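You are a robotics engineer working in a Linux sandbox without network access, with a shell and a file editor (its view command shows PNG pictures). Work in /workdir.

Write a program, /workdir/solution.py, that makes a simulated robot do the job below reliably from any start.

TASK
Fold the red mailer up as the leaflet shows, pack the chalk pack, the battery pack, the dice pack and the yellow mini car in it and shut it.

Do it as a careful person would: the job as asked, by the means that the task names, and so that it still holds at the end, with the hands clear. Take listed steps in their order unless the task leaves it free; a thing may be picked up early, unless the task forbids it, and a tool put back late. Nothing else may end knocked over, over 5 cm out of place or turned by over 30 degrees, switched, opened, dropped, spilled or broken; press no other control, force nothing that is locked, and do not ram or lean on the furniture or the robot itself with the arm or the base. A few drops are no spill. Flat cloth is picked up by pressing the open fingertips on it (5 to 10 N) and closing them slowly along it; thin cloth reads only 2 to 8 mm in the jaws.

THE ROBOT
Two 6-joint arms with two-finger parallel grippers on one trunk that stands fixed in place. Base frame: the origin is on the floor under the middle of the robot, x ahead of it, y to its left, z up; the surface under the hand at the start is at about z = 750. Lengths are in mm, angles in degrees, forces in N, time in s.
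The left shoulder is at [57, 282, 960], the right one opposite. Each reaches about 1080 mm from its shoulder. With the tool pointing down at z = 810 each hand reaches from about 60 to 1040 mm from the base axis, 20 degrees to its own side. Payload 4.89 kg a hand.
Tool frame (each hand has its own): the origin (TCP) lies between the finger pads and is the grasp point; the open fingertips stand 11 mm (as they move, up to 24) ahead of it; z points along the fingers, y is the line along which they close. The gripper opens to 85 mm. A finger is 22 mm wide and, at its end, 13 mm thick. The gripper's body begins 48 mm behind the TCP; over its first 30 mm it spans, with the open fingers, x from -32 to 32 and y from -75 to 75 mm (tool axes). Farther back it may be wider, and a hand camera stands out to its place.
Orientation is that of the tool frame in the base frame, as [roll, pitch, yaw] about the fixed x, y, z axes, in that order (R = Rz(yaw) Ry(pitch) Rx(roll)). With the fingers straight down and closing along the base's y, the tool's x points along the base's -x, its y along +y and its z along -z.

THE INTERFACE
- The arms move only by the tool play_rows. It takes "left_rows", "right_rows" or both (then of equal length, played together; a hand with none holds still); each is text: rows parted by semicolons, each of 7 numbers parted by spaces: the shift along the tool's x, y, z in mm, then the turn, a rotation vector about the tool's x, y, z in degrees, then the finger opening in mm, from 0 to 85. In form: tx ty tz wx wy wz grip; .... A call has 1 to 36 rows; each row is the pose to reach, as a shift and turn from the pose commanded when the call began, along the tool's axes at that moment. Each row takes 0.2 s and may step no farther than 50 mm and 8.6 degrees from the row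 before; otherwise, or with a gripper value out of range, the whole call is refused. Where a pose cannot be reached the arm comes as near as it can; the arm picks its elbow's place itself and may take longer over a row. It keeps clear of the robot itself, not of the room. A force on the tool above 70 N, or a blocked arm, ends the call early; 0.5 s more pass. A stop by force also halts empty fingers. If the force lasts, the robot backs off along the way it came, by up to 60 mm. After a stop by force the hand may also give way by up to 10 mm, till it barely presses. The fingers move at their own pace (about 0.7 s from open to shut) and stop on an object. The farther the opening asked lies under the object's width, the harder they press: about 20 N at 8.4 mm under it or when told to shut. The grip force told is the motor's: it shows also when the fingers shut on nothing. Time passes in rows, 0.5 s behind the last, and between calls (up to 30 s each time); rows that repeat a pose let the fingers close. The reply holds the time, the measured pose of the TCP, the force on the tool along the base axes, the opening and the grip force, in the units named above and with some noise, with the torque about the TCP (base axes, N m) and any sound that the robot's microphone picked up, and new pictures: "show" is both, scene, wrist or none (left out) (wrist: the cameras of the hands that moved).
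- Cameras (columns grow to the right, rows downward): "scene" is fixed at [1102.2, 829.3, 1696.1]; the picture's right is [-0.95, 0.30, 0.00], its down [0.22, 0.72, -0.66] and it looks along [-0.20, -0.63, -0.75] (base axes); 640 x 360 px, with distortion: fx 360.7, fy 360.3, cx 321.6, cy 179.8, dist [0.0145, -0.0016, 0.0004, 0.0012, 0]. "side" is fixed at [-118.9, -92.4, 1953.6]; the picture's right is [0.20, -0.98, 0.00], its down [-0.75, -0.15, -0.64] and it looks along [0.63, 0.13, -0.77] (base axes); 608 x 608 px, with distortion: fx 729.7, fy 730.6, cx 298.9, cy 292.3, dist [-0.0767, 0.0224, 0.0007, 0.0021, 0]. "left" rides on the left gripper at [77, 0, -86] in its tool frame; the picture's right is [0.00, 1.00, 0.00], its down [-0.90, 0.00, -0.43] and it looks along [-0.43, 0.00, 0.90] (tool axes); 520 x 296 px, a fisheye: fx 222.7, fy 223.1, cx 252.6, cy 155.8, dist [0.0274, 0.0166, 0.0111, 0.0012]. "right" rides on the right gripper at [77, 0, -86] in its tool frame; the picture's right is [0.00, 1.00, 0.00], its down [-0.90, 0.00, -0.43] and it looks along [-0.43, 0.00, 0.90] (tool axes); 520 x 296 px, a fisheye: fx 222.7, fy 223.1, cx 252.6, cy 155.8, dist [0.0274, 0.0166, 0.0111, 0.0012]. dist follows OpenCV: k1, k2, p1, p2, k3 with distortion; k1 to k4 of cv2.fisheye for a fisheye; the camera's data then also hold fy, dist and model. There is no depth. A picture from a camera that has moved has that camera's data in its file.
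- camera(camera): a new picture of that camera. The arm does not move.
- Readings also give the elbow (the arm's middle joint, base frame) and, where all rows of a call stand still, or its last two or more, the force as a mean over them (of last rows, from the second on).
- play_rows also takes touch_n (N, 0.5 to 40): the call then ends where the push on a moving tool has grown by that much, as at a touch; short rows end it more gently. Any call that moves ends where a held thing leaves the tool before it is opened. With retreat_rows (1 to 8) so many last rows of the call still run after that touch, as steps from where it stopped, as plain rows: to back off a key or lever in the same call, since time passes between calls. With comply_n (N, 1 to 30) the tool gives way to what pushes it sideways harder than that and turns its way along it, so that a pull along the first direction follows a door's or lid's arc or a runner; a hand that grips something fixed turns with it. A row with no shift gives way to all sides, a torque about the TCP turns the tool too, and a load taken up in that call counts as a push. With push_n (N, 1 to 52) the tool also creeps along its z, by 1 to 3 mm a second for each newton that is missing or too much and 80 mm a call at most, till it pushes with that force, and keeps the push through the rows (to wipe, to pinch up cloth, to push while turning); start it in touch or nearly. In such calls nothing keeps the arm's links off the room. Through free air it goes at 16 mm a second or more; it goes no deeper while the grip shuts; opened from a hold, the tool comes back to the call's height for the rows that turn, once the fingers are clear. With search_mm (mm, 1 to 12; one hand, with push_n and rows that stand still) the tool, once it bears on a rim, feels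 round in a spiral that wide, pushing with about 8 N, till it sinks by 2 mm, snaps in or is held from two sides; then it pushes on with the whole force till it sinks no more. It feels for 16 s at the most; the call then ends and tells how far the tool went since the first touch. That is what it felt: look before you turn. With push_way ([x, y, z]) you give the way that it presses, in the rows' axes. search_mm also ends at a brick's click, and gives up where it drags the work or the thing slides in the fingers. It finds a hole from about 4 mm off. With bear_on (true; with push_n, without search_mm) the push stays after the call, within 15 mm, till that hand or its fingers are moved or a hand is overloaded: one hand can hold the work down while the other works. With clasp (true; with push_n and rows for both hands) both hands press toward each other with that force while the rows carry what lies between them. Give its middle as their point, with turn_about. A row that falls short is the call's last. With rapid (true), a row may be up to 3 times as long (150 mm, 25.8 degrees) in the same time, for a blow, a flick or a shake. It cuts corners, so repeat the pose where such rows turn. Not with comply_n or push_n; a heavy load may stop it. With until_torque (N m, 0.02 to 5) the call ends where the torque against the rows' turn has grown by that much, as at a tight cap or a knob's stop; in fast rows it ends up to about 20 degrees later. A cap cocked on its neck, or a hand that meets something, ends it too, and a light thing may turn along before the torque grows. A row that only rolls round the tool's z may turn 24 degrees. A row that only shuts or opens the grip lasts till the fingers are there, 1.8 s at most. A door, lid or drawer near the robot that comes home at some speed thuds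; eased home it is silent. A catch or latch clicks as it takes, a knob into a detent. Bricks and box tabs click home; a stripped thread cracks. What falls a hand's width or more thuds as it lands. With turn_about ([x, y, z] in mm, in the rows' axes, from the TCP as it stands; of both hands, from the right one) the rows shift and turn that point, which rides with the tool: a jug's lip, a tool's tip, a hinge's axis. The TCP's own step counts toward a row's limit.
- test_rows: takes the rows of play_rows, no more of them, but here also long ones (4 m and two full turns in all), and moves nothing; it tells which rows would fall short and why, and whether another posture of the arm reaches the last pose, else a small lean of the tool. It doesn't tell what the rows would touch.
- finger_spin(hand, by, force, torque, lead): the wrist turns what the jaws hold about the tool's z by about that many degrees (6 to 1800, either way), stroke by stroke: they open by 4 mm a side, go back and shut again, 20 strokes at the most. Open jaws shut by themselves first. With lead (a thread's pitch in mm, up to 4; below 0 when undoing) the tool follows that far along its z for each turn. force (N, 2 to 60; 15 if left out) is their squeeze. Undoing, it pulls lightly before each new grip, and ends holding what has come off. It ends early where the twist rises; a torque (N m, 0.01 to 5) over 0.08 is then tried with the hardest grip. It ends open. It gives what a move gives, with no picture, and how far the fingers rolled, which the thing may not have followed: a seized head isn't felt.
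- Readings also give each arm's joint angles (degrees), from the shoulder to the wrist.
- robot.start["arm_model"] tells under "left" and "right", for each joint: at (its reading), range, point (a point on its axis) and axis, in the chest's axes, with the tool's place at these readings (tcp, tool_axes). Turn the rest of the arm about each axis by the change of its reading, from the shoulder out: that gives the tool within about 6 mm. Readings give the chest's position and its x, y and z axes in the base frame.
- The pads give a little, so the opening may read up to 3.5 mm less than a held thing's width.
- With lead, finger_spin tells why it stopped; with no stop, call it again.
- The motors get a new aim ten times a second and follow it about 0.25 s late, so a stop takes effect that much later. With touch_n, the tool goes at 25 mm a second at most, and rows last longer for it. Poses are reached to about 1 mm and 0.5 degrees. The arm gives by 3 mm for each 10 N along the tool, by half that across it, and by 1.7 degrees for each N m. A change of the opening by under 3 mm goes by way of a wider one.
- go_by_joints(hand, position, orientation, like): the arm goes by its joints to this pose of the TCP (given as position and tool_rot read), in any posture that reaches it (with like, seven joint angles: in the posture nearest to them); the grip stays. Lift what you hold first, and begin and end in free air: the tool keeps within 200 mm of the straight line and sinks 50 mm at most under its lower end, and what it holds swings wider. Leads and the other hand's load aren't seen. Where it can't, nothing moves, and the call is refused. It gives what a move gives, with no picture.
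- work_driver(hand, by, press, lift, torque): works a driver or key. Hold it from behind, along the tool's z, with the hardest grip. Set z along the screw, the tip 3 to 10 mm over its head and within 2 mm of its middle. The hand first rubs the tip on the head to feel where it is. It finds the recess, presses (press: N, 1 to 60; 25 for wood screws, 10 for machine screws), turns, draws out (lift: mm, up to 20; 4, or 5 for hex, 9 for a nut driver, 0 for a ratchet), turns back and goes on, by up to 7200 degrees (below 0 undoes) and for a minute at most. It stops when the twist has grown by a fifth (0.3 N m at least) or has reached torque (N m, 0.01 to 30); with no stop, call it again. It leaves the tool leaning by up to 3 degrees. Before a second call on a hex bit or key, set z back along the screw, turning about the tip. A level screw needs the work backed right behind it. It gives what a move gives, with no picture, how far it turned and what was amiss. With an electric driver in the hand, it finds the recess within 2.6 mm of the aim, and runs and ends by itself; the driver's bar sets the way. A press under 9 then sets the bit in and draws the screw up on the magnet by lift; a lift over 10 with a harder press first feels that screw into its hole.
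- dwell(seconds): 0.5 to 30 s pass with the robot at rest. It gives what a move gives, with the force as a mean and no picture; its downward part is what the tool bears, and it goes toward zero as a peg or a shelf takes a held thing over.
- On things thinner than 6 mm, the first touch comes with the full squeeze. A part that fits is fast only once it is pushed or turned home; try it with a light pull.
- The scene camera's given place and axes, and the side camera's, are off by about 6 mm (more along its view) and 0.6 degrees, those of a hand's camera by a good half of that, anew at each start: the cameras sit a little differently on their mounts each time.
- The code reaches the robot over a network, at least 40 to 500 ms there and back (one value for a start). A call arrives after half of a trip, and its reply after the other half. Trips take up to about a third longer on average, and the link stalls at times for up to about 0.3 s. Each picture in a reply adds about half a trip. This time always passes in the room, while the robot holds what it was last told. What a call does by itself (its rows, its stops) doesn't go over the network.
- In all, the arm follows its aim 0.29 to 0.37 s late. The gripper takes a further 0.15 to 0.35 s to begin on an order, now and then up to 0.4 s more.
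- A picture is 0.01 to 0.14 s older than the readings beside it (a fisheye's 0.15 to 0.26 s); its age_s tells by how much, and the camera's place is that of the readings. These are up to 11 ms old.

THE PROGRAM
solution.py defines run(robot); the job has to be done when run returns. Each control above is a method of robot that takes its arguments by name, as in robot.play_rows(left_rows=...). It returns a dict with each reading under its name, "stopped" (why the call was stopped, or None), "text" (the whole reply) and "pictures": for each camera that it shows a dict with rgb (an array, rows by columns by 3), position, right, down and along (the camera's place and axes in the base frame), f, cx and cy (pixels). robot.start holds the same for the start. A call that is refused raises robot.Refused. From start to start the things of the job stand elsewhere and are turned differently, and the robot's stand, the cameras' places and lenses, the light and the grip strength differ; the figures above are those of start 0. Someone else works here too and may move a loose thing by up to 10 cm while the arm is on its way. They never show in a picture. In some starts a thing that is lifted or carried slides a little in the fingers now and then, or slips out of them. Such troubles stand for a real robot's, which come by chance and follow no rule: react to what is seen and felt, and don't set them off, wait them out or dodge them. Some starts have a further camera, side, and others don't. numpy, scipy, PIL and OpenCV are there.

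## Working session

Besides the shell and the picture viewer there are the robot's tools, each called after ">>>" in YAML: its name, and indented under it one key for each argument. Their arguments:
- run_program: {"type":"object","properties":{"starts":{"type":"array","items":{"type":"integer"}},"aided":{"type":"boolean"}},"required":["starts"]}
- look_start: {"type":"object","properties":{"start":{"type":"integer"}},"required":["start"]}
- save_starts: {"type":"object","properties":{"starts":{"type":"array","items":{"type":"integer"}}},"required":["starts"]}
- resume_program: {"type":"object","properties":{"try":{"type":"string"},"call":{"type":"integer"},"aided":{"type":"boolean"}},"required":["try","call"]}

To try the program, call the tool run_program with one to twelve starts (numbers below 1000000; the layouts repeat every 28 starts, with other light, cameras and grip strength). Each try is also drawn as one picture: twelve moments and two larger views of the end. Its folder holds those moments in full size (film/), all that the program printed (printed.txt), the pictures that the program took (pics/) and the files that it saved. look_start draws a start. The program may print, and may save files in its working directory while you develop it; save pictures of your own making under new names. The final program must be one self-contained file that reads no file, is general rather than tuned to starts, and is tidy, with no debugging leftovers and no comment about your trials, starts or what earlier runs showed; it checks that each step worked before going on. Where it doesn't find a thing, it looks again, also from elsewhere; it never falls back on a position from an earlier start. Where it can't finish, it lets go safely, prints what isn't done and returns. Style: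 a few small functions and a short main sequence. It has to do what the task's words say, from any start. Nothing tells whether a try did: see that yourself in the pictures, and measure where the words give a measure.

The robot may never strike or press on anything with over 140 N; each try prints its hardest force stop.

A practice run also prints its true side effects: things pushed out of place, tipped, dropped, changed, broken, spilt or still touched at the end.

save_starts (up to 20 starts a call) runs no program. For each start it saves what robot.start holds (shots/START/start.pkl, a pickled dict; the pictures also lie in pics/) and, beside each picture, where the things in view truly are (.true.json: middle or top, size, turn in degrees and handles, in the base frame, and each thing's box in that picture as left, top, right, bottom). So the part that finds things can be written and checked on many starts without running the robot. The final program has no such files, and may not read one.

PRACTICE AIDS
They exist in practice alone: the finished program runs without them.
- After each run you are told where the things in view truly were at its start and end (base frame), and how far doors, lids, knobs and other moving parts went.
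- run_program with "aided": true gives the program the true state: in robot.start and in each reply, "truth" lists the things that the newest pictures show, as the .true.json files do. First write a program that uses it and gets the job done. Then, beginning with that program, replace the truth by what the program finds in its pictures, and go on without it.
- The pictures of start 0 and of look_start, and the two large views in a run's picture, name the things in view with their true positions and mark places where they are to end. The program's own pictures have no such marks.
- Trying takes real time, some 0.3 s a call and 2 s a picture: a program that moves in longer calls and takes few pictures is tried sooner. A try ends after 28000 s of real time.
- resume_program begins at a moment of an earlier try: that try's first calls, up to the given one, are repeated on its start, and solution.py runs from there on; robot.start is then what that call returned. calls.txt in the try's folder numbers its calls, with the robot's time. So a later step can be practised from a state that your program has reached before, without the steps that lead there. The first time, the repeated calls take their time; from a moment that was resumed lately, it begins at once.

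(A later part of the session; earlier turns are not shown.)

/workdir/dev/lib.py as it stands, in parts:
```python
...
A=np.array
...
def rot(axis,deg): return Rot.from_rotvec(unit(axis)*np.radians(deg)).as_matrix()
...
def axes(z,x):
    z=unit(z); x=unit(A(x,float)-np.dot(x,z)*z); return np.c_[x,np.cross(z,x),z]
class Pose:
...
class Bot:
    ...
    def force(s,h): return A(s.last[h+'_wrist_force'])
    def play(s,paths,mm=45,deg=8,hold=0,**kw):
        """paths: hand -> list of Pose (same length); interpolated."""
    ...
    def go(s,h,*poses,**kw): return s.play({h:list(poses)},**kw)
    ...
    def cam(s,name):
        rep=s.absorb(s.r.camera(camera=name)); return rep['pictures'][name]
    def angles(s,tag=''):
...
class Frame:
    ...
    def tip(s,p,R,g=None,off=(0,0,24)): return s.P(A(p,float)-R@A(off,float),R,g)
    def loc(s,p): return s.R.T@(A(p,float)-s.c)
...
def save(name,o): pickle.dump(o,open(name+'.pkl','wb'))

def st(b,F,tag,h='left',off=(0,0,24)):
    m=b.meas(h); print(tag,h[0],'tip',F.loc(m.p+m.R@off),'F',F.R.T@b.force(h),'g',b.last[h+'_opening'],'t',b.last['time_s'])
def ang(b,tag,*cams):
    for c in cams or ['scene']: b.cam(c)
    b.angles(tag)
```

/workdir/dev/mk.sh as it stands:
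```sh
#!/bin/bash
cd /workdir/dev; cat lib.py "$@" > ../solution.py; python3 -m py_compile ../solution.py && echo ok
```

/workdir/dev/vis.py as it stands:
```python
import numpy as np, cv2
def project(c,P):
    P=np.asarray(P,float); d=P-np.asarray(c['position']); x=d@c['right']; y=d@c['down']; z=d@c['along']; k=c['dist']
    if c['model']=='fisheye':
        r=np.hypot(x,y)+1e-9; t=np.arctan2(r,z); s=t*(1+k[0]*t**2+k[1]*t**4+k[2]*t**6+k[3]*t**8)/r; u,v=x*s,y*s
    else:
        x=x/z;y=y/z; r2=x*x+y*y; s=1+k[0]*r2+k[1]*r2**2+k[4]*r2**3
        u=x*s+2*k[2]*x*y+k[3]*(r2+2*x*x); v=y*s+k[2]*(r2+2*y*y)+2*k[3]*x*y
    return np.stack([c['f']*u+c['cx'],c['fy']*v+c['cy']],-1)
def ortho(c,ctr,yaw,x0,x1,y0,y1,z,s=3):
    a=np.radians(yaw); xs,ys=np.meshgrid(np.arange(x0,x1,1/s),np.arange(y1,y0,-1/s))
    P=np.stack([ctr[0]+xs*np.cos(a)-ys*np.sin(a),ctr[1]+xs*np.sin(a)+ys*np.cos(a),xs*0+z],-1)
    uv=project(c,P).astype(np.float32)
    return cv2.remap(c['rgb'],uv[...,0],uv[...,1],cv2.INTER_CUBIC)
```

>>> run_program:
  starts: [1]
  aided: true

```text
start 1: the program ran to its end; ended at 116 s after 45 calls; force stops 0; side effects: mailer is still touched; picture: runs/010_start1/film.png
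truly, at the start (base frame, mm): red mailer middle [664.0, 185.0, 751.0], turned -135.0 degrees; chalk pack middle [592.0, -312.0, 767.0], turned -14.0 degrees; red mailer inside top [667.0, 182.0, 753.0], turned -135.0 degrees; battery pack middle [605.0, -243.0, 767.0], turned -7.0 degrees; dice pack middle [618.0, -174.0, 768.0], turned -1.0 degrees; yellow mini car middle [579.0, -380.0, 769.0], turned -17.0 degrees; goods board middle [599.0, -277.0, 754.0], turned -11.0 degrees; red mailer right outer wall middle [570.0, 91.0, 751.0], turned to -0.0 degrees (shut 90.0, open 0.0); red mailer right wall top middle [547.0, 67.0, 751.0], turned to 0.0 degrees (shut 90.0, open 0.0); red mailer right front ear middle [516.0, 156.0, 751.0], turned to -0.0 degrees (shut 90.0, open 0.0); red mailer right inner wall middle [524.0, 45.0, 751.0], turned to 0.0 degrees (shut 90.0, open 0.0); red mailer right back ear middle [636.0, 37.0, 751.0], turned to 0.0 degrees (shut 90.0, open 0.0); red mailer front wall middle [604.0, 245.0, 751.0], turned to -0.0 degrees (shut 90.0, open 0.0); red mailer back wall middle [725.0, 124.0, 751.0], turned to -0.0 degrees (shut 90.0, open 0.0); red mailer right lid wing middle [705.0, -17.0, 751.0], turned to 0.0 degrees (shut 90.0, open 0.0); red mailer lid middle [785.0, 64.0, 751.0], turned to -0.0 degrees (shut 90.0, open 0.0)
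truly, at the end (base frame, mm): red mailer middle [676.0, 183.0, 751.0], turned -140.0 degrees; chalk pack middle [592.0, -312.0, 767.0], turned -14.0 degrees; red mailer inside top [679.0, 180.0, 753.0], turned -140.0 degrees; battery pack middle [605.0, -243.0, 767.0], turned -7.0 degrees; dice pack middle [618.0, -174.0, 768.0], turned -1.0 degrees; yellow mini car middle [579.0, -380.0, 769.0], turned -17.0 degrees; red mailer front wall middle [635.0, 232.0, 780.0], turned to 74.3 degrees (shut 90.0, open 0.0); red mailer back wall middle [731.0, 117.0, 754.0], turned to 4.7 degrees (shut 90.0, open 0.0); red mailer right back ear middle [635.0, 38.0, 754.0], turned to 0.7 degrees (shut 90.0, open 0.0); red mailer right outer wall middle [574.0, 97.0, 752.0], turned to 0.2 degrees (shut 90.0, open 0.0); red mailer left front ear middle [730.0, 312.0, 779.0], turned to -0.2 degrees (shut 90.0, open 0.0); red mailer right front ear middle [539.0, 152.0, 779.0], turned to -0.3 degrees (shut 90.0, open 0.0); red mailer right wall top middle [549.0, 76.0, 752.0], turned to -0.0 degrees (shut 90.0, open 0.0); red mailer lid middle [786.0, 53.0, 760.0], turned to -0.4 degrees (shut 90.0, open 0.0); red mailer right lid wing middle [699.0, -21.0, 761.0], turned to 0.1 degrees (shut 90.0, open 0.0); red mailer left outer wall middle [778.0, 268.0, 752.0], turned to 0.1 degrees (shut 90.0, open 0.0)
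truly, parts that move: red mailer right outer wall turns from 90 (shut) to 0 (open) degrees: -0 at the start, -0 to 3.3 on the way, 0.2 at the end; red mailer right wall top turns from 90 (shut) to 0 (open) degrees: 0 at the start, 0 to 0 on the way, -0 at the end; red mailer right front ear turns from 90 (shut) to 0 (open) degrees: -0 at the start, -0.3 to -0 on the way, -0.3 at the end; red mailer right inner wall turns from 90 (shut) to 0 (open) degrees: 0 at the start, 0 to 0 on the way, -0 at the end; red mailer right back ear turns from 90 (shut) to 0 (open) degrees: 0 at the start, 0 to 0.7 on the way, 0.7 at the end; red mailer front wall turns from 90 (shut) to 0 (open) degrees: -0 at the start, -0 to 134.2 on the way, 74.3 at the end; red mailer back wall turns from 90 (shut) to 0 (open) degrees: -0 at the start, -0 to 17.5 on the way, 4.7 at the end; red mailer right lid wing turns from 90 (shut) to 0 (open) degrees: 0 at the start, 0 to 0.1 on the way, 0.1 at the end
t outer wall': 0.9} [[666.0, 184.0, 752.0], -135.0, 0]
45 l tip [-40.2 -91.5  32.5] F [ 0.8 -6.9 -1.6] g 0.2 t 33.0
45 {'right outer wall': 2.1, 'front wall': 14.1, 'back wall': 11.0, 'left outer wall': 1.4} [[668.0, 184.0, 762.0], -136.0, 11]
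  rest {'right outer wall': 1.0, 'front wall': 6.7, 'left outer wall': 0.9} [[667.0, 184.0, 752.0], -136.0, 0]
60 l tip [-40.7 -82.1  39.6] F [-0.6 -5.6 -2.5] g 0.2 t 41.0
60 {'right outer wall': 2.6, 'front wall': 17.3, 'back wall': 14.2, 'left outer wall': 1.8} [[668.0, 183.0, 765.0], -136.0, 14]
  rest {'right outer wall': 1.0, 'front wall': 7.4, 'left outer wall': 0.9} [[667.0, 184.0, 752.0], -136.0, 0]
90 l tip [-40.4 -62.8  47.8] F [ -1.1 -11.5  -1.6] g 0.2 t 49.6
90 {'right outer wall': 3.3, 'right back ear': 0.6, 'front wall': 29.8, 'back wall': 16.9, 'left outer wall': 2.1} [[670.0, 182.0, 768.0], -136.0, 17]
  rest {'right outer wall': 1.0, 'right back ear': 0.6, 'front wall': 19.2, 'back wall': 3.6, 'left outer wall': 0.8} [[668.0, 184.0, 752.0], -136.0, 0]
105 l tip [-44.3 -55.1  47.5] F [-10.5 -22.4   2.8] g 0.2 t 58.2
105 {'right outer wall': 3.2, 'right back ear': 0.6, 'front wall': 31.4, 'back wall': 16.8, 'left outer wall': 2.4} [[675.0, 179.0, 768.0], -138.0, 17]
  rest {'right outer wall': 1.3, 'right back ear': 0.6, 'front wall': 25.2, 'back wall': 4.5, 'left outer wall': 2.4} [[671.0, 182.0, 752.0], -138.0, 1]
120 l tip [-40.3 -40.4  41.9] F [ -3.2 -14.8   0.2] g 0.2 t 66.8
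120 {'right outer wall': 3.2, 'right back ear': 0.7, 'front wall': 40.5, 'back wall': 17.5, 'left outer wall': 2.3} [[679.0, 177.0, 768.0], -141.0, 17]
  rest {'right outer wall': 1.5, 'right back ear': 0.7, 'front wall': 31.4, 'back wall': 5.2, 'left outer wall': 2.3} [[676.0, 181.0, 753.0], -140.0, 2]
135 l tip [-40.2 -26.5  38.2] F [-1.4 -3.   4.1] g 0.2 t 75.4
135 {'right outer wall': 1.0, 'right back ear': 0.7, 'front wall': 116.1, 'back wall': 4.7, 'left outer wall': 0.9} [[676.0, 181.0, 751.0], -140.0, 0]
  rest {'right outer wall': 1.0, 'right back ear': 0.7, 'front wall': 62.9, 'back wall': 4.7, 'left outer wall': 0.9} [[676.0, 182.0, 751.0], -140.0, 0]
150 l tip [-40.7 -19.8  27.3] F [ 0.7 -2.4  5.1] g 0.2 t 84.9
150 {'right back ear': 0.7, 'front wall': 134.2, 'back wall': 4.7} [[676.0, 182.0, 751.0], -140.0, 0]
  rest {'right back ear': 0.7, 'front wall': 74.4, 'back wall': 4.7} [[676.0, 182.0, 751.0], -140.0, 0]
later {'right back ear': 0.7, 'front wall': 74.3, 'back wall': 4.7} [[676.0, 183.0, 751.0], -140.0, 0]
```

```bash
cd /workdir; head -12 runs/010_start1/printed.txt
```

```text
hold r tip [34.1 33.6  5.7] F [ 9.5 -4.5 30.2] g 85.7 t 7.7
5 l tip [ -38.2 -101.6    3.5] F [-1.1 -2.2 -2.4] g 0.2 t 11.6
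5 {'right outer wall': 0.8, 'front wall': 7.7, 'back wall': 2.7} [[665.0, 185.0, 754.0], -135.0, 3]
10 l tip [ -39.4 -101.8    6.6] F [-0.4 -3.5 -1.8] g 0.2 t 14.9
10 {'right outer wall': 0.9, 'front wall': 8.2, 'back wall': 3.4} [[665.0, 185.0, 755.0], -135.0, 3]
20 l tip [-39.9 -99.7  14.8] F [ 0.4 -2.3 -2.7] g 0.2 t 18.2
20 {'right outer wall': 1.2, 'front wall': 9.7, 'back wall': 5.8, 'left outer wall': 0.7} [[666.0, 184.0, 757.0], -135.0, 6]
  rest {'right outer wall': 1.1, 'front wall': 7.4, 'left outer wall': 0.7} [[666.0, 185.0, 752.0], -135.0, 0]
30 l tip [-40.6 -98.6  23.4] F [ 1.6 -4.5 -2.2] g 0.2 t 25.4
30 {'right outer wall': 1.6, 'front wall': 11.3, 'back wall': 7.7, 'left outer wall': 1.0} [[667.0, 184.0, 759.0], -136.0, 8]
  rest {'right outer wall': 1.0, 'front wall': 6.5, 'left outer wall': 0.9} [[666.0, 184.0, 752.0], -135.0, 0]
45 l tip [-40.2 -91.5  32.5] F [ 0.8 -6.9 -1.6] g 0.2 t 33.0
```

View /workdir/runs/010_start1/film.png

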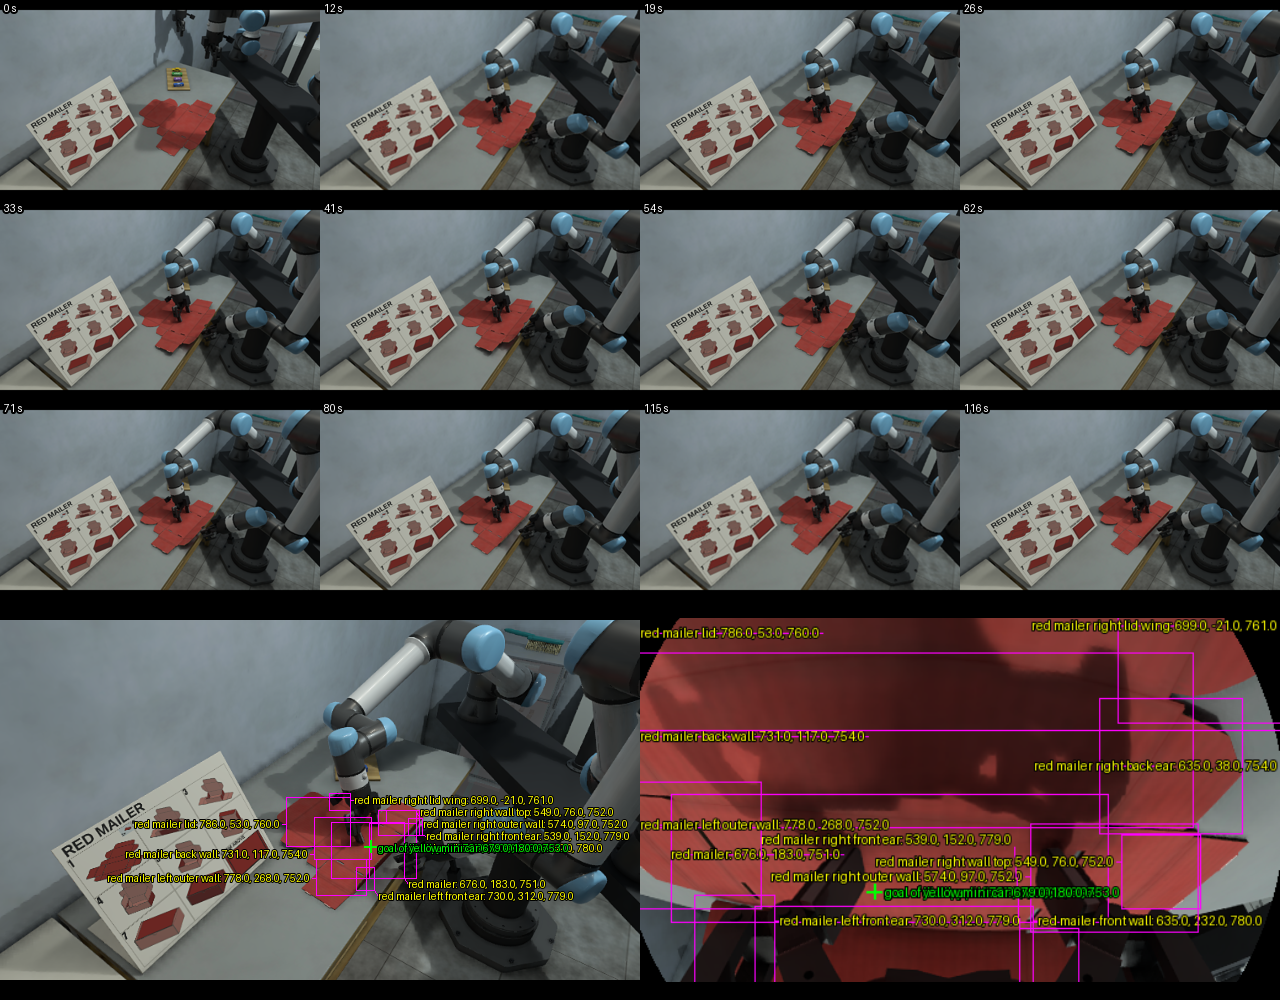

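```bash
cd /workdir/dev
cat > maps.py <<'E'
import pickle,json,glob,numpy as np,cv2
from vis import *
T=[]
for s in range(28):
    d=pickle.load(open(f'../shots/{s}/start.pkl','rb'))
    o=ortho(d['pictures']['scene'],[0,0],-90,-1000,700,-100,1400,752,0.2)
    o=np.clip(o*(110/np.median(o[o>0])),0,255).astype(np.uint8)
    px=lambda x,y:(int((-y+1000)*.2),int((1400-x)*.2))
    for y,c in((420,(0,255,0)),(-420,(255,255,0))):
        cv2.circle(o,px(60,y),4,c,-1); cv2.circle(o,px(60,y),int(900*.2),c,1)
    cv2.putText(o,str(s),(3,15),0,.5,(255,255,255))
    T.append(o)
T+=[T[0]*0]*2
W=np.vstack([np.hstack(T[i*5:i*5+5]) for i in range(6)])
cv2.imwrite('../pics/a.png',W[...,::-1])
E
python3 maps.py
```

```text
(no output)
```

View /workdir/pics/a.png

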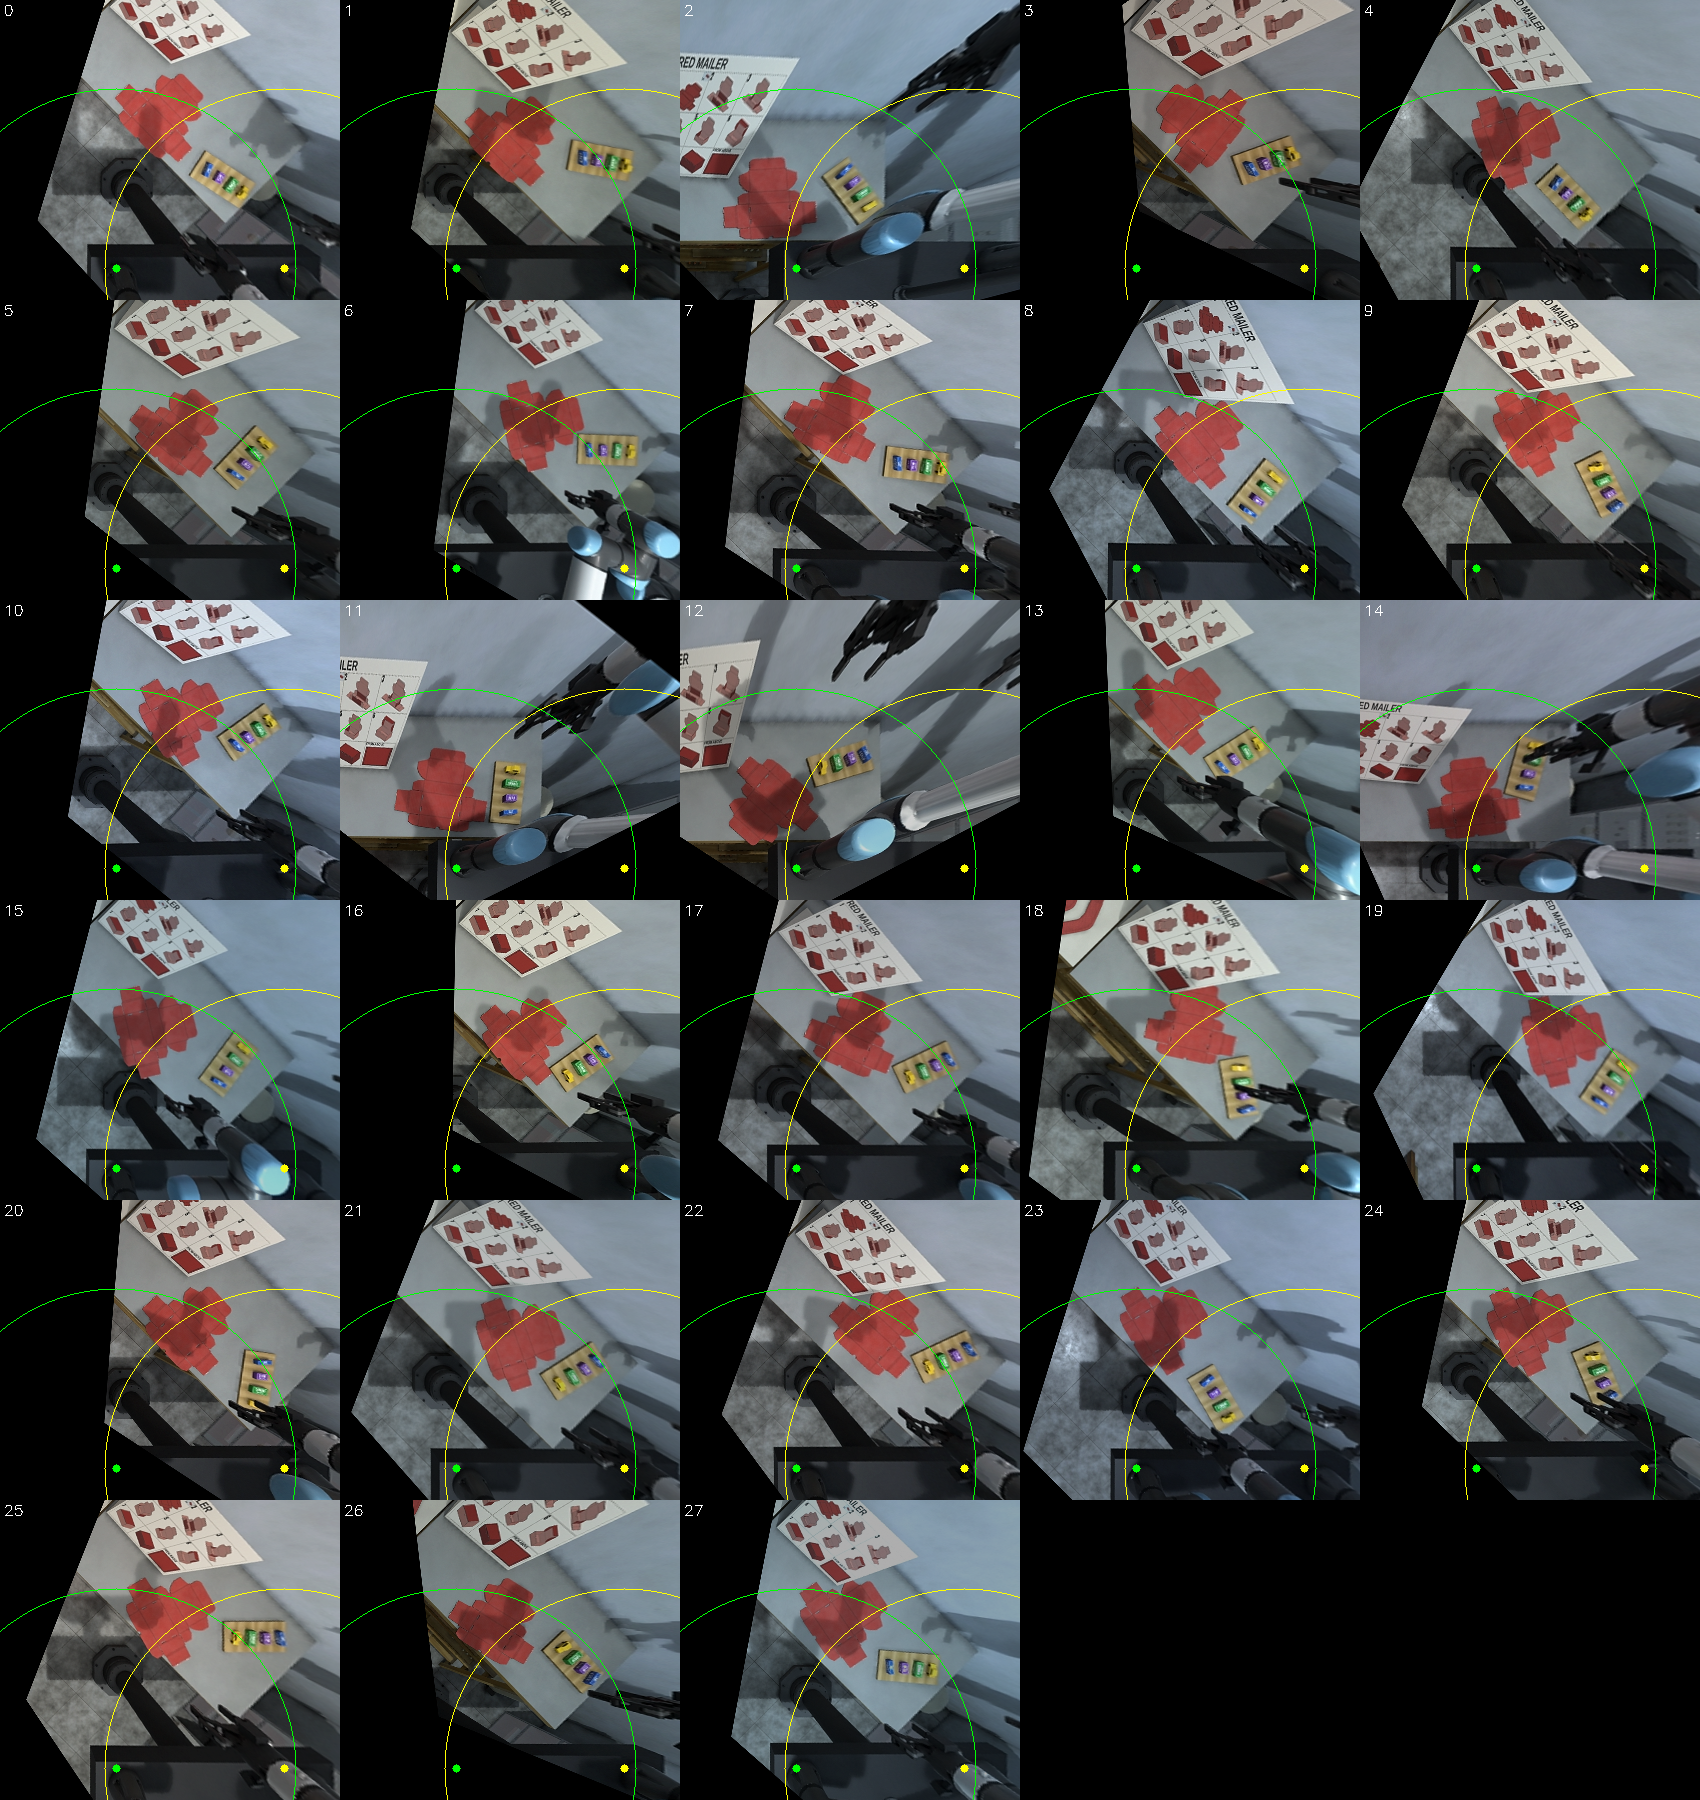

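```bash
cd /workdir/dev
cat > e5.py <<'E'
def run(robot):
    b=Bot(robot); F=Frame([685,70,750],-166)
    H=rot(X,-20)@axes(-Z,Y)
    V=axes(-Z,-Y); W=axes(-Z,X)
    b.play({'right':[F.tip([0,0,150],H,85,(0,0,11)),F.tip([0,0,10],H,85,(0,0,11))],'left':[F.tip([0,-150,150],V,0),F.tip([0,-135,20],V,0)]})
    b.go('right',b.cmd['right'],hold=7,push_n=45,bear_on=True,way=-Z); st(b,F,'hold','right',(0,0,11))
    for name,R,g,o,N in(('side',V,0,(-11,0,24),10),('side',V,0,(-11,0,24),6),('back',W,0,(0,-13,24),10),('side5',rot(X,-6)@V,0,(-11,0,24),10),('sidem3',rot(X,3)@V,0,(-11,0,24),10)):
        print(name,N)
        b.go('left',F.tip([0,-124,20],R,g,o),F.tip([0,-121,3],R,g,o))
        b.go('left',b.cmd['left'],hold=7,push_n=3); st(b,F,'table',off=o)
        c=b.cmd['left']
        b.go('left',Pose(c.p+F.R@[0,7,0],c.R),mm=2,push_n=2); st(b,F,'slid',off=o)
        b.go('left',b.cmd['left'],hold=5,push_n=N+2,way=F.R@Y); st(b,F,'edge',off=o)
        c=b.cmd['left']
        for a in(3,6,9,13,18):
            b.go('left',Pose(c.p+F.R@[0,58.5*(1-np.cos(np.radians(a))),58.5*np.sin(np.radians(a))],c.R),mm=2); st(b,F,a,off=o)
            if np.linalg.norm(b.force('left'))<2: break
        else:
            ang(b,'up')
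            b.go('left',*[Pose(c.p+F.R@[0,58.5*(1-np.cos(np.radians(a))),58.5*np.sin(np.radians(a))],c.R) for a in (13,9,6,3,0)])
            b.go('left',F.tip([0,-124,2],R,g,o))
E
./mk.sh e5.py
```

```text
ok
```

>>> run_program:
  starts: [19]
  aided: true

```text
start 19: the program ran to its end; ended at 58 s after 32 calls; force stops 0; side effects: mailer is still touched; picture: runs/011_start19/film.png
truly, at the start (base frame, mm): red mailer middle [685.0, 70.0, 751.0], turned -166.0 degrees; chalk pack middle [514.0, -242.0, 767.0], turned 52.0 degrees; red mailer inside top [686.0, 66.0, 753.0], turned -166.0 degrees; battery pack middle [456.0, -202.0, 767.0], turned 58.0 degrees; dice pack middle [399.0, -161.0, 768.0], turned 64.0 degrees; yellow mini car middle [571.0, -282.0, 769.0], turned 49.0 degrees; goods board middle [485.0, -222.0, 754.0], turned 55.0 degrees; red mailer right front ear middle [544.0, 123.0, 751.0], turned to -0.0 degrees (shut 90.0, open 0.0); red mailer right outer wall middle [556.0, 39.0, 751.0], turned to -0.0 degrees (shut 90.0, open 0.0); red mailer right wall top middle [524.0, 31.0, 751.0], turned to 0.0 degrees (shut 90.0, open 0.0); red mailer right inner wall middle [493.0, 24.0, 751.0], turned to 0.0 degrees (shut 90.0, open 0.0); red mailer right lid wing middle [615.0, -123.0, 751.0], turned to 0.0 degrees (shut 90.0, open 0.0); red mailer front wall middle [665.0, 154.0, 751.0], turned to 0.0 degrees (shut 90.0, open 0.0); red mailer right back ear middle [584.0, -41.0, 751.0], turned to 0.0 degrees (shut 90.0, open 0.0); red mailer back wall middle [706.0, -13.0, 751.0], turned to -0.0 degrees (shut 90.0, open 0.0); red mailer tuck flap middle [745.0, -174.0, 751.0], turned to -0.0 degrees (shut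 90.0, open 0.0)
truly, at the end (base frame, mm): red mailer middle [686.0, 70.0, 751.0], turned -166.0 degrees; chalk pack middle [514.0, -242.0, 767.0], turned 52.0 degrees; red mailer inside top [687.0, 67.0, 753.0], turned -166.0 degrees; battery pack middle [456.0, -202.0, 767.0], turned 58.0 degrees; dice pack middle [399.0, -161.0, 768.0], turned 64.0 degrees; yellow mini car middle [571.0, -282.0, 769.0], turned 49.0 degrees; red mailer front wall middle [666.0, 154.0, 751.0], turned to 0.0 degrees (shut 90.0, open 0.0); red mailer back wall middle [707.0, -13.0, 751.0], turned to 0.0 degrees (shut 90.0, open 0.0); red mailer right front ear middle [545.0, 123.0, 752.0], turned to 0.0 degrees (shut 90.0, open 0.0); red mailer left outer wall middle [816.0, 102.0, 752.0], turned to 0.0 degrees (shut 90.0, open 0.0); red mailer left front ear middle [788.0, 182.0, 752.0], turned to 0.0 degrees (shut 90.0, open 0.0); red mailer right outer wall middle [557.0, 39.0, 752.0], turned to 0.1 degrees (shut 90.0, open 0.0); red mailer left back ear middle [828.0, 18.0, 752.0], turned to 0.0 degrees (shut 90.0, open 0.0); red mailer right back ear middle [585.0, -41.0, 752.0], turned to 0.0 degrees (shut 90.0, open 0.0); red mailer left wall top middle [848.0, 110.0, 752.0], turned to -0.0 degrees (shut 90.0, open 0.0); red mailer lid middle [727.0, -95.0, 752.0], turned to -0.0 degrees (shut 90.0, open 0.0)
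truly, parts that move: red mailer right front ear turns from 90 (shut) to 0 (open) degrees: -0 at the start, -0 to -0 on the way, 0 at the end; red mailer right outer wall turns from 90 (shut) to 0 (open) degrees: -0 at the start, -0 to 0.1 on the way, 0.1 at the end; red mailer right wall top turns from 90 (shut) to 0 (open) degrees: 0 at the start, 0 to 0 on the way, -0 at the end; red mailer right inner wall turns from 90 (shut) to 0 (open) degrees: 0 at the start, 0 to 0 on the way, 0 at the end; red mailer right lid wing turns from 90 (shut) to 0 (open) degrees: 0 at the start, 0 to 0 on the way, 0 at the end; red mailer front wall turns from 90 (shut) to 0 (open) degrees: 0 at the start, 0 to 3.4 on the way, 0 at the end; red mailer right back ear turns from 90 (shut) to 0 (open) degrees: 0 at the start, 0 to 0 on the way, 0 at the end; red mailer back wall turns from 90 (shut) to 0 (open) degrees: -0 at the start, -0 to -0 on the way, 0 at the end
hold r tip [-1.4 -0.4  5.8] F [11.9 -0.1 45.4] g 85.6 t 6.7
side 10
table l tip [  -1.  -119.5    0. ] F [-1.6  1.4  3.5] g 0.0 t 11.0
slid l tip [  -0.8 -114.9   -0.3] F [ 1.1 -8.6  4. ] g 0.0 t 12.5
edge l tip [  -0.9 -111.     1.3] F [ 2.3 -2.3  6. ] g 0.0 t 14.4
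3 l tip [   0.  -111.     2.4] F [-0.9  0.8  1.6] g 0.0 t 15.6
6 l tip [  -0.5 -110.5    5.1] F [-0.4  0.4 -0.8] g 0.0 t 16.7
side 6
table l tip [  -0.4 -122.2   -0.4] F [ 1.3 -1.6  3.3] g 0.0 t 20.1
slid l tip [  -0.8 -115.4   -0.1] F [ 1.1 -3.   3. ] g 0.0 t 21.6
edge l tip [  -0.8 -115.1   -0.2] F [ 2.1 -8.   2.4] g 0.0 t 23.5
3 l tip [  -0.8 -115.1    1.3] F [-1.  -9.1 -0.3] g 0.0 t 24.6
6 l tip [  -1.  -115.     3.4] F [-0.2 -6.7 -0.5] g 0.0 t 25.7
9 l tip [  -1.  -112.7    6.7] F [ 0.2  0.3 -1.2] g 0.0 t 26.9
back 10
table l tip [   1.7 -120.4   -0.1] F [0.3 0.3 0.7] g 0.0 t 32.5
slid l tip [   2.4 -113.7   -0.1] F [ 0.3 -1.6  1.2] g 0.0 t 34.0
edge l tip [   1.  -105.8    2.2] F [-0.5 -3.7  6.7] g 0.0 t 35.9
3 l tip [   1.6 -105.4    2.7] F [-1.7  1.5  1. ] g 0.0 t 37.0
6 l tip [   2.1 -105.8    5.7] F [-0.2  0.1  1. ] g 0.0 t 38.1
side5 10
table l tip [   0.2 -120.1   -0.1] F [ 0.5 -0.8  2.9] g 0.0 t 43.7
slid l tip [   0.3 -114.9   -0.1] F [ 0.1 -5.6  1.7] g 0.0 t 45.2
edge l tip [  -0.4 -110.2    1.5] F [-1.4 -4.5  5.5] g 0.0 t 47.2
3 l tip [  -0.3 -110.     2. ] F [-3.4 -1.4  1.6] g 0.0 t 48.3
6 l tip [   0.2 -109.2    5.3] F [ 0.  -0.2 -0.5] g 0.0 t 49.5
sidem3 10
table l tip [  -0.7 -120.9    1.1] F [0.8 0.2 1.2] g 0.0 t 53.1
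slid l tip [  -0.8 -115.1    1.3] F [ 1.2 -2.3  0.4] g 0.0 t 54.6
edge l tip [  -0.6 -110.1    2.2] F [ 0.  -2.8  4.6] g 0.0 t 56.5
3 l tip [  -1.2 -110.     2.8] F [-0.5 -0.2 -0.1] g 0.0 t 57.6
```

```bash
cd /workdir/dev; cat ../runs/011_start19/calls.txt | head -4; cat > e5.py <<'E'
def run(robot):
    b=Bot(robot); F=Frame([685,70,750],-166)
    W=axes(-Z,-X)
    b.go('left',F.tip([0,-150,60],W,0))
    for name,R,g,o,N in(('pad',rot(X,3)@W,40,(0,20,22),6),('pad',rot(X,3)@W,40,(0,20,22),12),('pad8',rot(X,8)@W,40,(0,20,22),8)):
        print(name,N,(R@o))
        o=A(o,float); o[1]*=-np.sign((R@Y)[1])
        b.go('left',F.tip([0,-124,20],R,g,o),F.tip([0,-121,4],R,g,o))
        b.go('left',b.cmd['left'],hold=9,push_n=5); st(b,F,'table',off=o); print(F.R.T@b.last['left_wrist_torque'])
        c=b.cmd['left']
        b.go('left',Pose(c.p+F.R@[0,7,0],c.R),mm=2,push_n=4); st(b,F,'slid',off=o)
        b.go('left',b.cmd['left'],hold=5,push_n=N+2,way=F.R@Y); st(b,F,'edge',off=o)
        c=b.cmd['left']
        for a in(3,6,9,13,18):
            b.go('left',Pose(c.p+F.R@[0,58.5*(1-np.cos(np.radians(a))),58.5*np.sin(np.radians(a))],c.R),mm=2); st(b,F,a,off=o)
            if np.linalg.norm(b.force('left'))<2: break
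        else:
            ang(b,'up')
            b.go('left',*[Pose(c.p+F.R@[0,58.5*(1-np.cos(np.radians(a))),58.5*np.sin(np.radians(a))],c.R) for a in (13,9,6,3,0)])
            b.go('left',F.tip([0,-124,2],R,g,o))
    b.go('left',F.tip([0,-150,60],W,40),hold=2); save('p',b.cam('left'))
E
./mk.sh e5.py
```

```text
1 4.4 s play_rows
2 6.7 s play_rows
3 8.7 s play_rows
4 11.0 s play_rows
ok
```

>>> resume_program:
  try: "011_start19"
  call: 2
  aided: true

```text
start 19: the program ran to its end; ended at 50 s after 29 calls; force stops 0; side effects: mailer is still touched; picture: runs/012_start19/film.png
truly, at the start (base frame, mm): red mailer middle [685.0, 70.0, 751.0], turned -166.0 degrees; chalk pack middle [514.0, -242.0, 767.0], turned 52.0 degrees; red mailer inside top [686.0, 66.0, 753.0], turned -166.0 degrees; battery pack middle [456.0, -202.0, 767.0], turned 58.0 degrees; dice pack middle [399.0, -161.0, 768.0], turned 64.0 degrees; yellow mini car middle [571.0, -282.0, 769.0], turned 49.0 degrees; goods board middle [485.0, -222.0, 754.0], turned 55.0 degrees; red mailer right front ear middle [544.0, 123.0, 751.0], turned to -0.0 degrees (shut 90.0, open 0.0); red mailer right outer wall middle [556.0, 39.0, 751.0], turned to -0.0 degrees (shut 90.0, open 0.0); red mailer right wall top middle [524.0, 31.0, 751.0], turned to 0.0 degrees (shut 90.0, open 0.0); red mailer right inner wall middle [493.0, 24.0, 751.0], turned to 0.0 degrees (shut 90.0, open 0.0); red mailer right lid wing middle [615.0, -123.0, 751.0], turned to 0.0 degrees (shut 90.0, open 0.0); red mailer front wall middle [665.0, 154.0, 751.0], turned to 0.0 degrees (shut 90.0, open 0.0); red mailer right back ear middle [584.0, -41.0, 751.0], turned to 0.0 degrees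 (shut 90.0, open 0.0); red mailer back wall middle [706.0, -13.0, 751.0], turned to -0.0 degrees (shut 90.0, open 0.0); red mailer tuck flap middle [745.0, -174.0, 751.0], turned to -0.0 degrees (shut 90.0, open 0.0)
truly, at the end (base frame, mm): red mailer middle [686.0, 70.0, 751.0], turned -166.0 degrees; chalk pack middle [514.0, -242.0, 767.0], turned 52.0 degrees; red mailer inside top [687.0, 66.0, 753.0], turned -166.0 degrees; battery pack middle [456.0, -202.0, 767.0], turned 58.0 degrees; dice pack middle [399.0, -161.0, 768.0], turned 64.0 degrees; yellow mini car middle [571.0, -282.0, 769.0], turned 49.0 degrees; red mailer back wall middle [707.0, -13.0, 751.0], turned to 0.0 degrees (shut 90.0, open 0.0); red mailer front wall middle [666.0, 154.0, 751.0], turned to 0.0 degrees (shut 90.0, open 0.0); red mailer left outer wall middle [816.0, 102.0, 751.0], turned to 0.0 degrees (shut 90.0, open 0.0); red mailer right outer wall middle [557.0, 39.0, 752.0], turned to 0.0 degrees (shut 90.0, open 0.0); red mailer left back ear middle [828.0, 17.0, 752.0], turned to 0.0 degrees (shut 90.0, open 0.0); red mailer right back ear middle [585.0, -41.0, 752.0], turned to 0.0 degrees (shut 90.0, open 0.0); red mailer left front ear middle [788.0, 182.0, 752.0], turned to 0.0 degrees (shut 90.0, open 0.0); red mailer right front ear middle [545.0, 123.0, 752.0], turned to 0.0 degrees (shut 90.0, open 0.0); red mailer left wall top middle [847.0, 109.0, 752.0], turned to -0.0 degrees (shut 90.0, open 0.0); red mailer lid middle [727.0, -95.0, 752.0], turned to -0.0 degrees (shut 90.0, open 0.0)
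truly, parts that move: red mailer right front ear turns from 90 (shut) to 0 (open) degrees: -0 at the start, -0 to -0 on the way, 0 at the end; red mailer right outer wall turns from 90 (shut) to 0 (open) degrees: -0 at the start, -0 to -0 on the way, 0 at the end; red mailer right wall top turns from 90 (shut) to 0 (open) degrees: 0 at the start, 0 to 0 on the way, -0 at the end; red mailer right inner wall turns from 90 (shut) to 0 (open) degrees: 0 at the start, 0 to 0 on the way, 0 at the end; red mailer right lid wing turns from 90 (shut) to 0 (open) degrees: 0 at the start, 0 to 0 on the way, 0 at the end; red mailer front wall turns from 90 (shut) to 0 (open) degrees: 0 at the start, 0 to 14.4 on the way, 0 at the end; red mailer right back ear turns from 90 (shut) to 0 (open) degrees: 0 at the start, 0 to 0 on the way, 0 at the end; red mailer back wall turns from 90 (shut) to 0 (open) degrees: -0 at the start, -0 to -0 on the way, 0 at the end
pad 6 [  0.   21.1 -20.9]
table l tip [  -0.9 -123.1    0.8] F [ 3.5 -1.7  5.8] g 40.4 t 14.7
[ 0.  -0.1 -0. ]
slid l tip [  -1.2 -116.9    0.9] F [-0.3 -2.6  3.4] g 40.4 t 16.3
edge l tip [  -1.3 -114.3    0.6] F [-1.2 -5.5  3.9] g 41.6 t 18.2
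3 l tip [  -1.6 -114.2    1.9] F [-0.2 -3.2 -0.8] g 41.0 t 19.3
6 l tip [  -1.6 -113.7    4.8] F [ 0.9 -4.  -2.4] g 41.0 t 20.4
9 l tip [  -1.5 -113.4    6.7] F [-0.2 -4.1 -2.5] g 41.0 t 21.6
13 l tip [  -1.7 -112.8   10.5] F [-0.8 -4.2 -2.4] g 41.0 t 22.9
18 l tip [  -1.5 -111.3   15.8] F [-2.  -4.4 -2.3] g 41.3 t 24.2
up {'front wall': 14.4} [[686.0, 70.0, 751.0], -166.0, 0]
pad 12 [  0.   21.1 -20.9]
table l tip [  -0.8 -119.3    1. ] F [0.7 1.1 6.1] g 39.9 t 30.8
[-0.1 -0.   0. ]
slid l tip [  -1.2 -114.6    0.7] F [ 0.1 -6.   3.1] g 41.0 t 32.3
edge l tip [  -1.4 -113.8    0.6] F [  2.5 -14.3   4. ] g 43.1 t 34.2
3 l tip [  -1.4 -113.9    0.9] F [  1.2 -12.2   1.1] g 42.4 t 35.3
STOPPED stopped in row 2 (left hand): the held thing left the tool; the commanded pose is now the measured one
   | stopped in row 2 (left hand): the held thing left the tool; the commanded pose is now the measured one
6 l tip [  -1.6 -114.2    2.2] F [-0.  -4.3 -0.8] g 41.8 t 36.5
9 l tip [  -1.4 -113.5    6.3] F [ 0.2 -8.7 -1.4] g 42.0 t 38.0
13 l tip [  -2.2 -109.3   12.2] F [-1.  -0.7  0.3] g 40.0 t 39.3
pad8 8 [  0.   22.9 -19. ]
table l tip [   0.3 -121.3    1.5] F [1.2 0.5 5.2] g 40.2 t 43.1
[-0.1 -0.   0. ]
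slid l tip [   0.1 -114.9    1.4] F [ 0.5 -2.4  2.3] g 40.9 t 44.6
edge l tip [   0.2 -112.9    1.5] F [ 0.5 -9.5  4.6] g 42.3 t 46.5
3 l tip [   0.2 -110.     3.4] F [-0.1 -2.2  3.9] g 40.7 t 47.7
6 l tip [   0.1 -109.7    5.4] F [ 0.  -0.8  0.7] g 40.0 t 48.8
```

```bash
cd /workdir/dev
cat > e5.py <<'E'
def run(robot):
    b=Bot(robot); F=Frame([685,70,750],-166)
    W=axes(-Z,-X)
    H=rot(X,-25)@axes(-Z,Y)
    b.play({'right':[F.tip([0,15,150],H,85,(0,0,11)),F.tip([0,15,10],H,85,(0,0,11))],'left':[F.tip([0,-100,150],W,85),F.tip([0,-90,40],W,85)]})
    b.go('right',b.cmd['right'],hold=7,push_n=40,bear_on=True,way=-Z); st(b,F,'hold','right',(0,0,11))
    for name,t,top,co,N in(('a',2.5,18,0,6),('b',2.5,18,1,6),('c',2.5,36,0,7)):
        R=rot(X,t)@W; g=85
        print(name,N)
        o=A([0,42.5,11.]); o[1]*=-np.sign((R@Y)[1])
        b.go('left',F.tip([0,-124,20],R,g,o),F.tip([0,-121,4],R,g,o))
        b.go('left',b.cmd['left'],hold=9,push_n=5); st(b,F,'table',off=o); print(F.R.T@b.last['left_wrist_torque']*100)
        c=b.cmd['left']
        b.go('left',Pose(c.p+F.R@[0,6,0],c.R),mm=2,push_n=4); st(b,F,'slid',off=o)
        b.go('left',b.cmd['left'],hold=5,push_n=N+2,way=F.R@Y); st(b,F,'edge',off=o)
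        c=b.cmd['left']; p0=F.loc(c.p+c.R@o); p0[2]=0.5
        arc=lambda a: F.tip(p0+[0,58.5*(1-np.cos(np.radians(a))),58.5*np.sin(np.radians(a))],rot(X,-a*co*0.6)@R,g,o)
        b.go('left',*[arc(a) for a in np.arange(3,top+1,3)]); st(b,F,top,off=o)
        ang(b,'up')
        if top<30: b.go('left',*[arc(a) for a in np.arange(top,-1,-3)]); b.go('left',F.tip([0,-124,2],R,g,o))
        else: b.go('left',F.tip([0,-130,30],R,g,o)); ang(b,'rest')
E
./mk.sh e5.py
```

```text
ok
```

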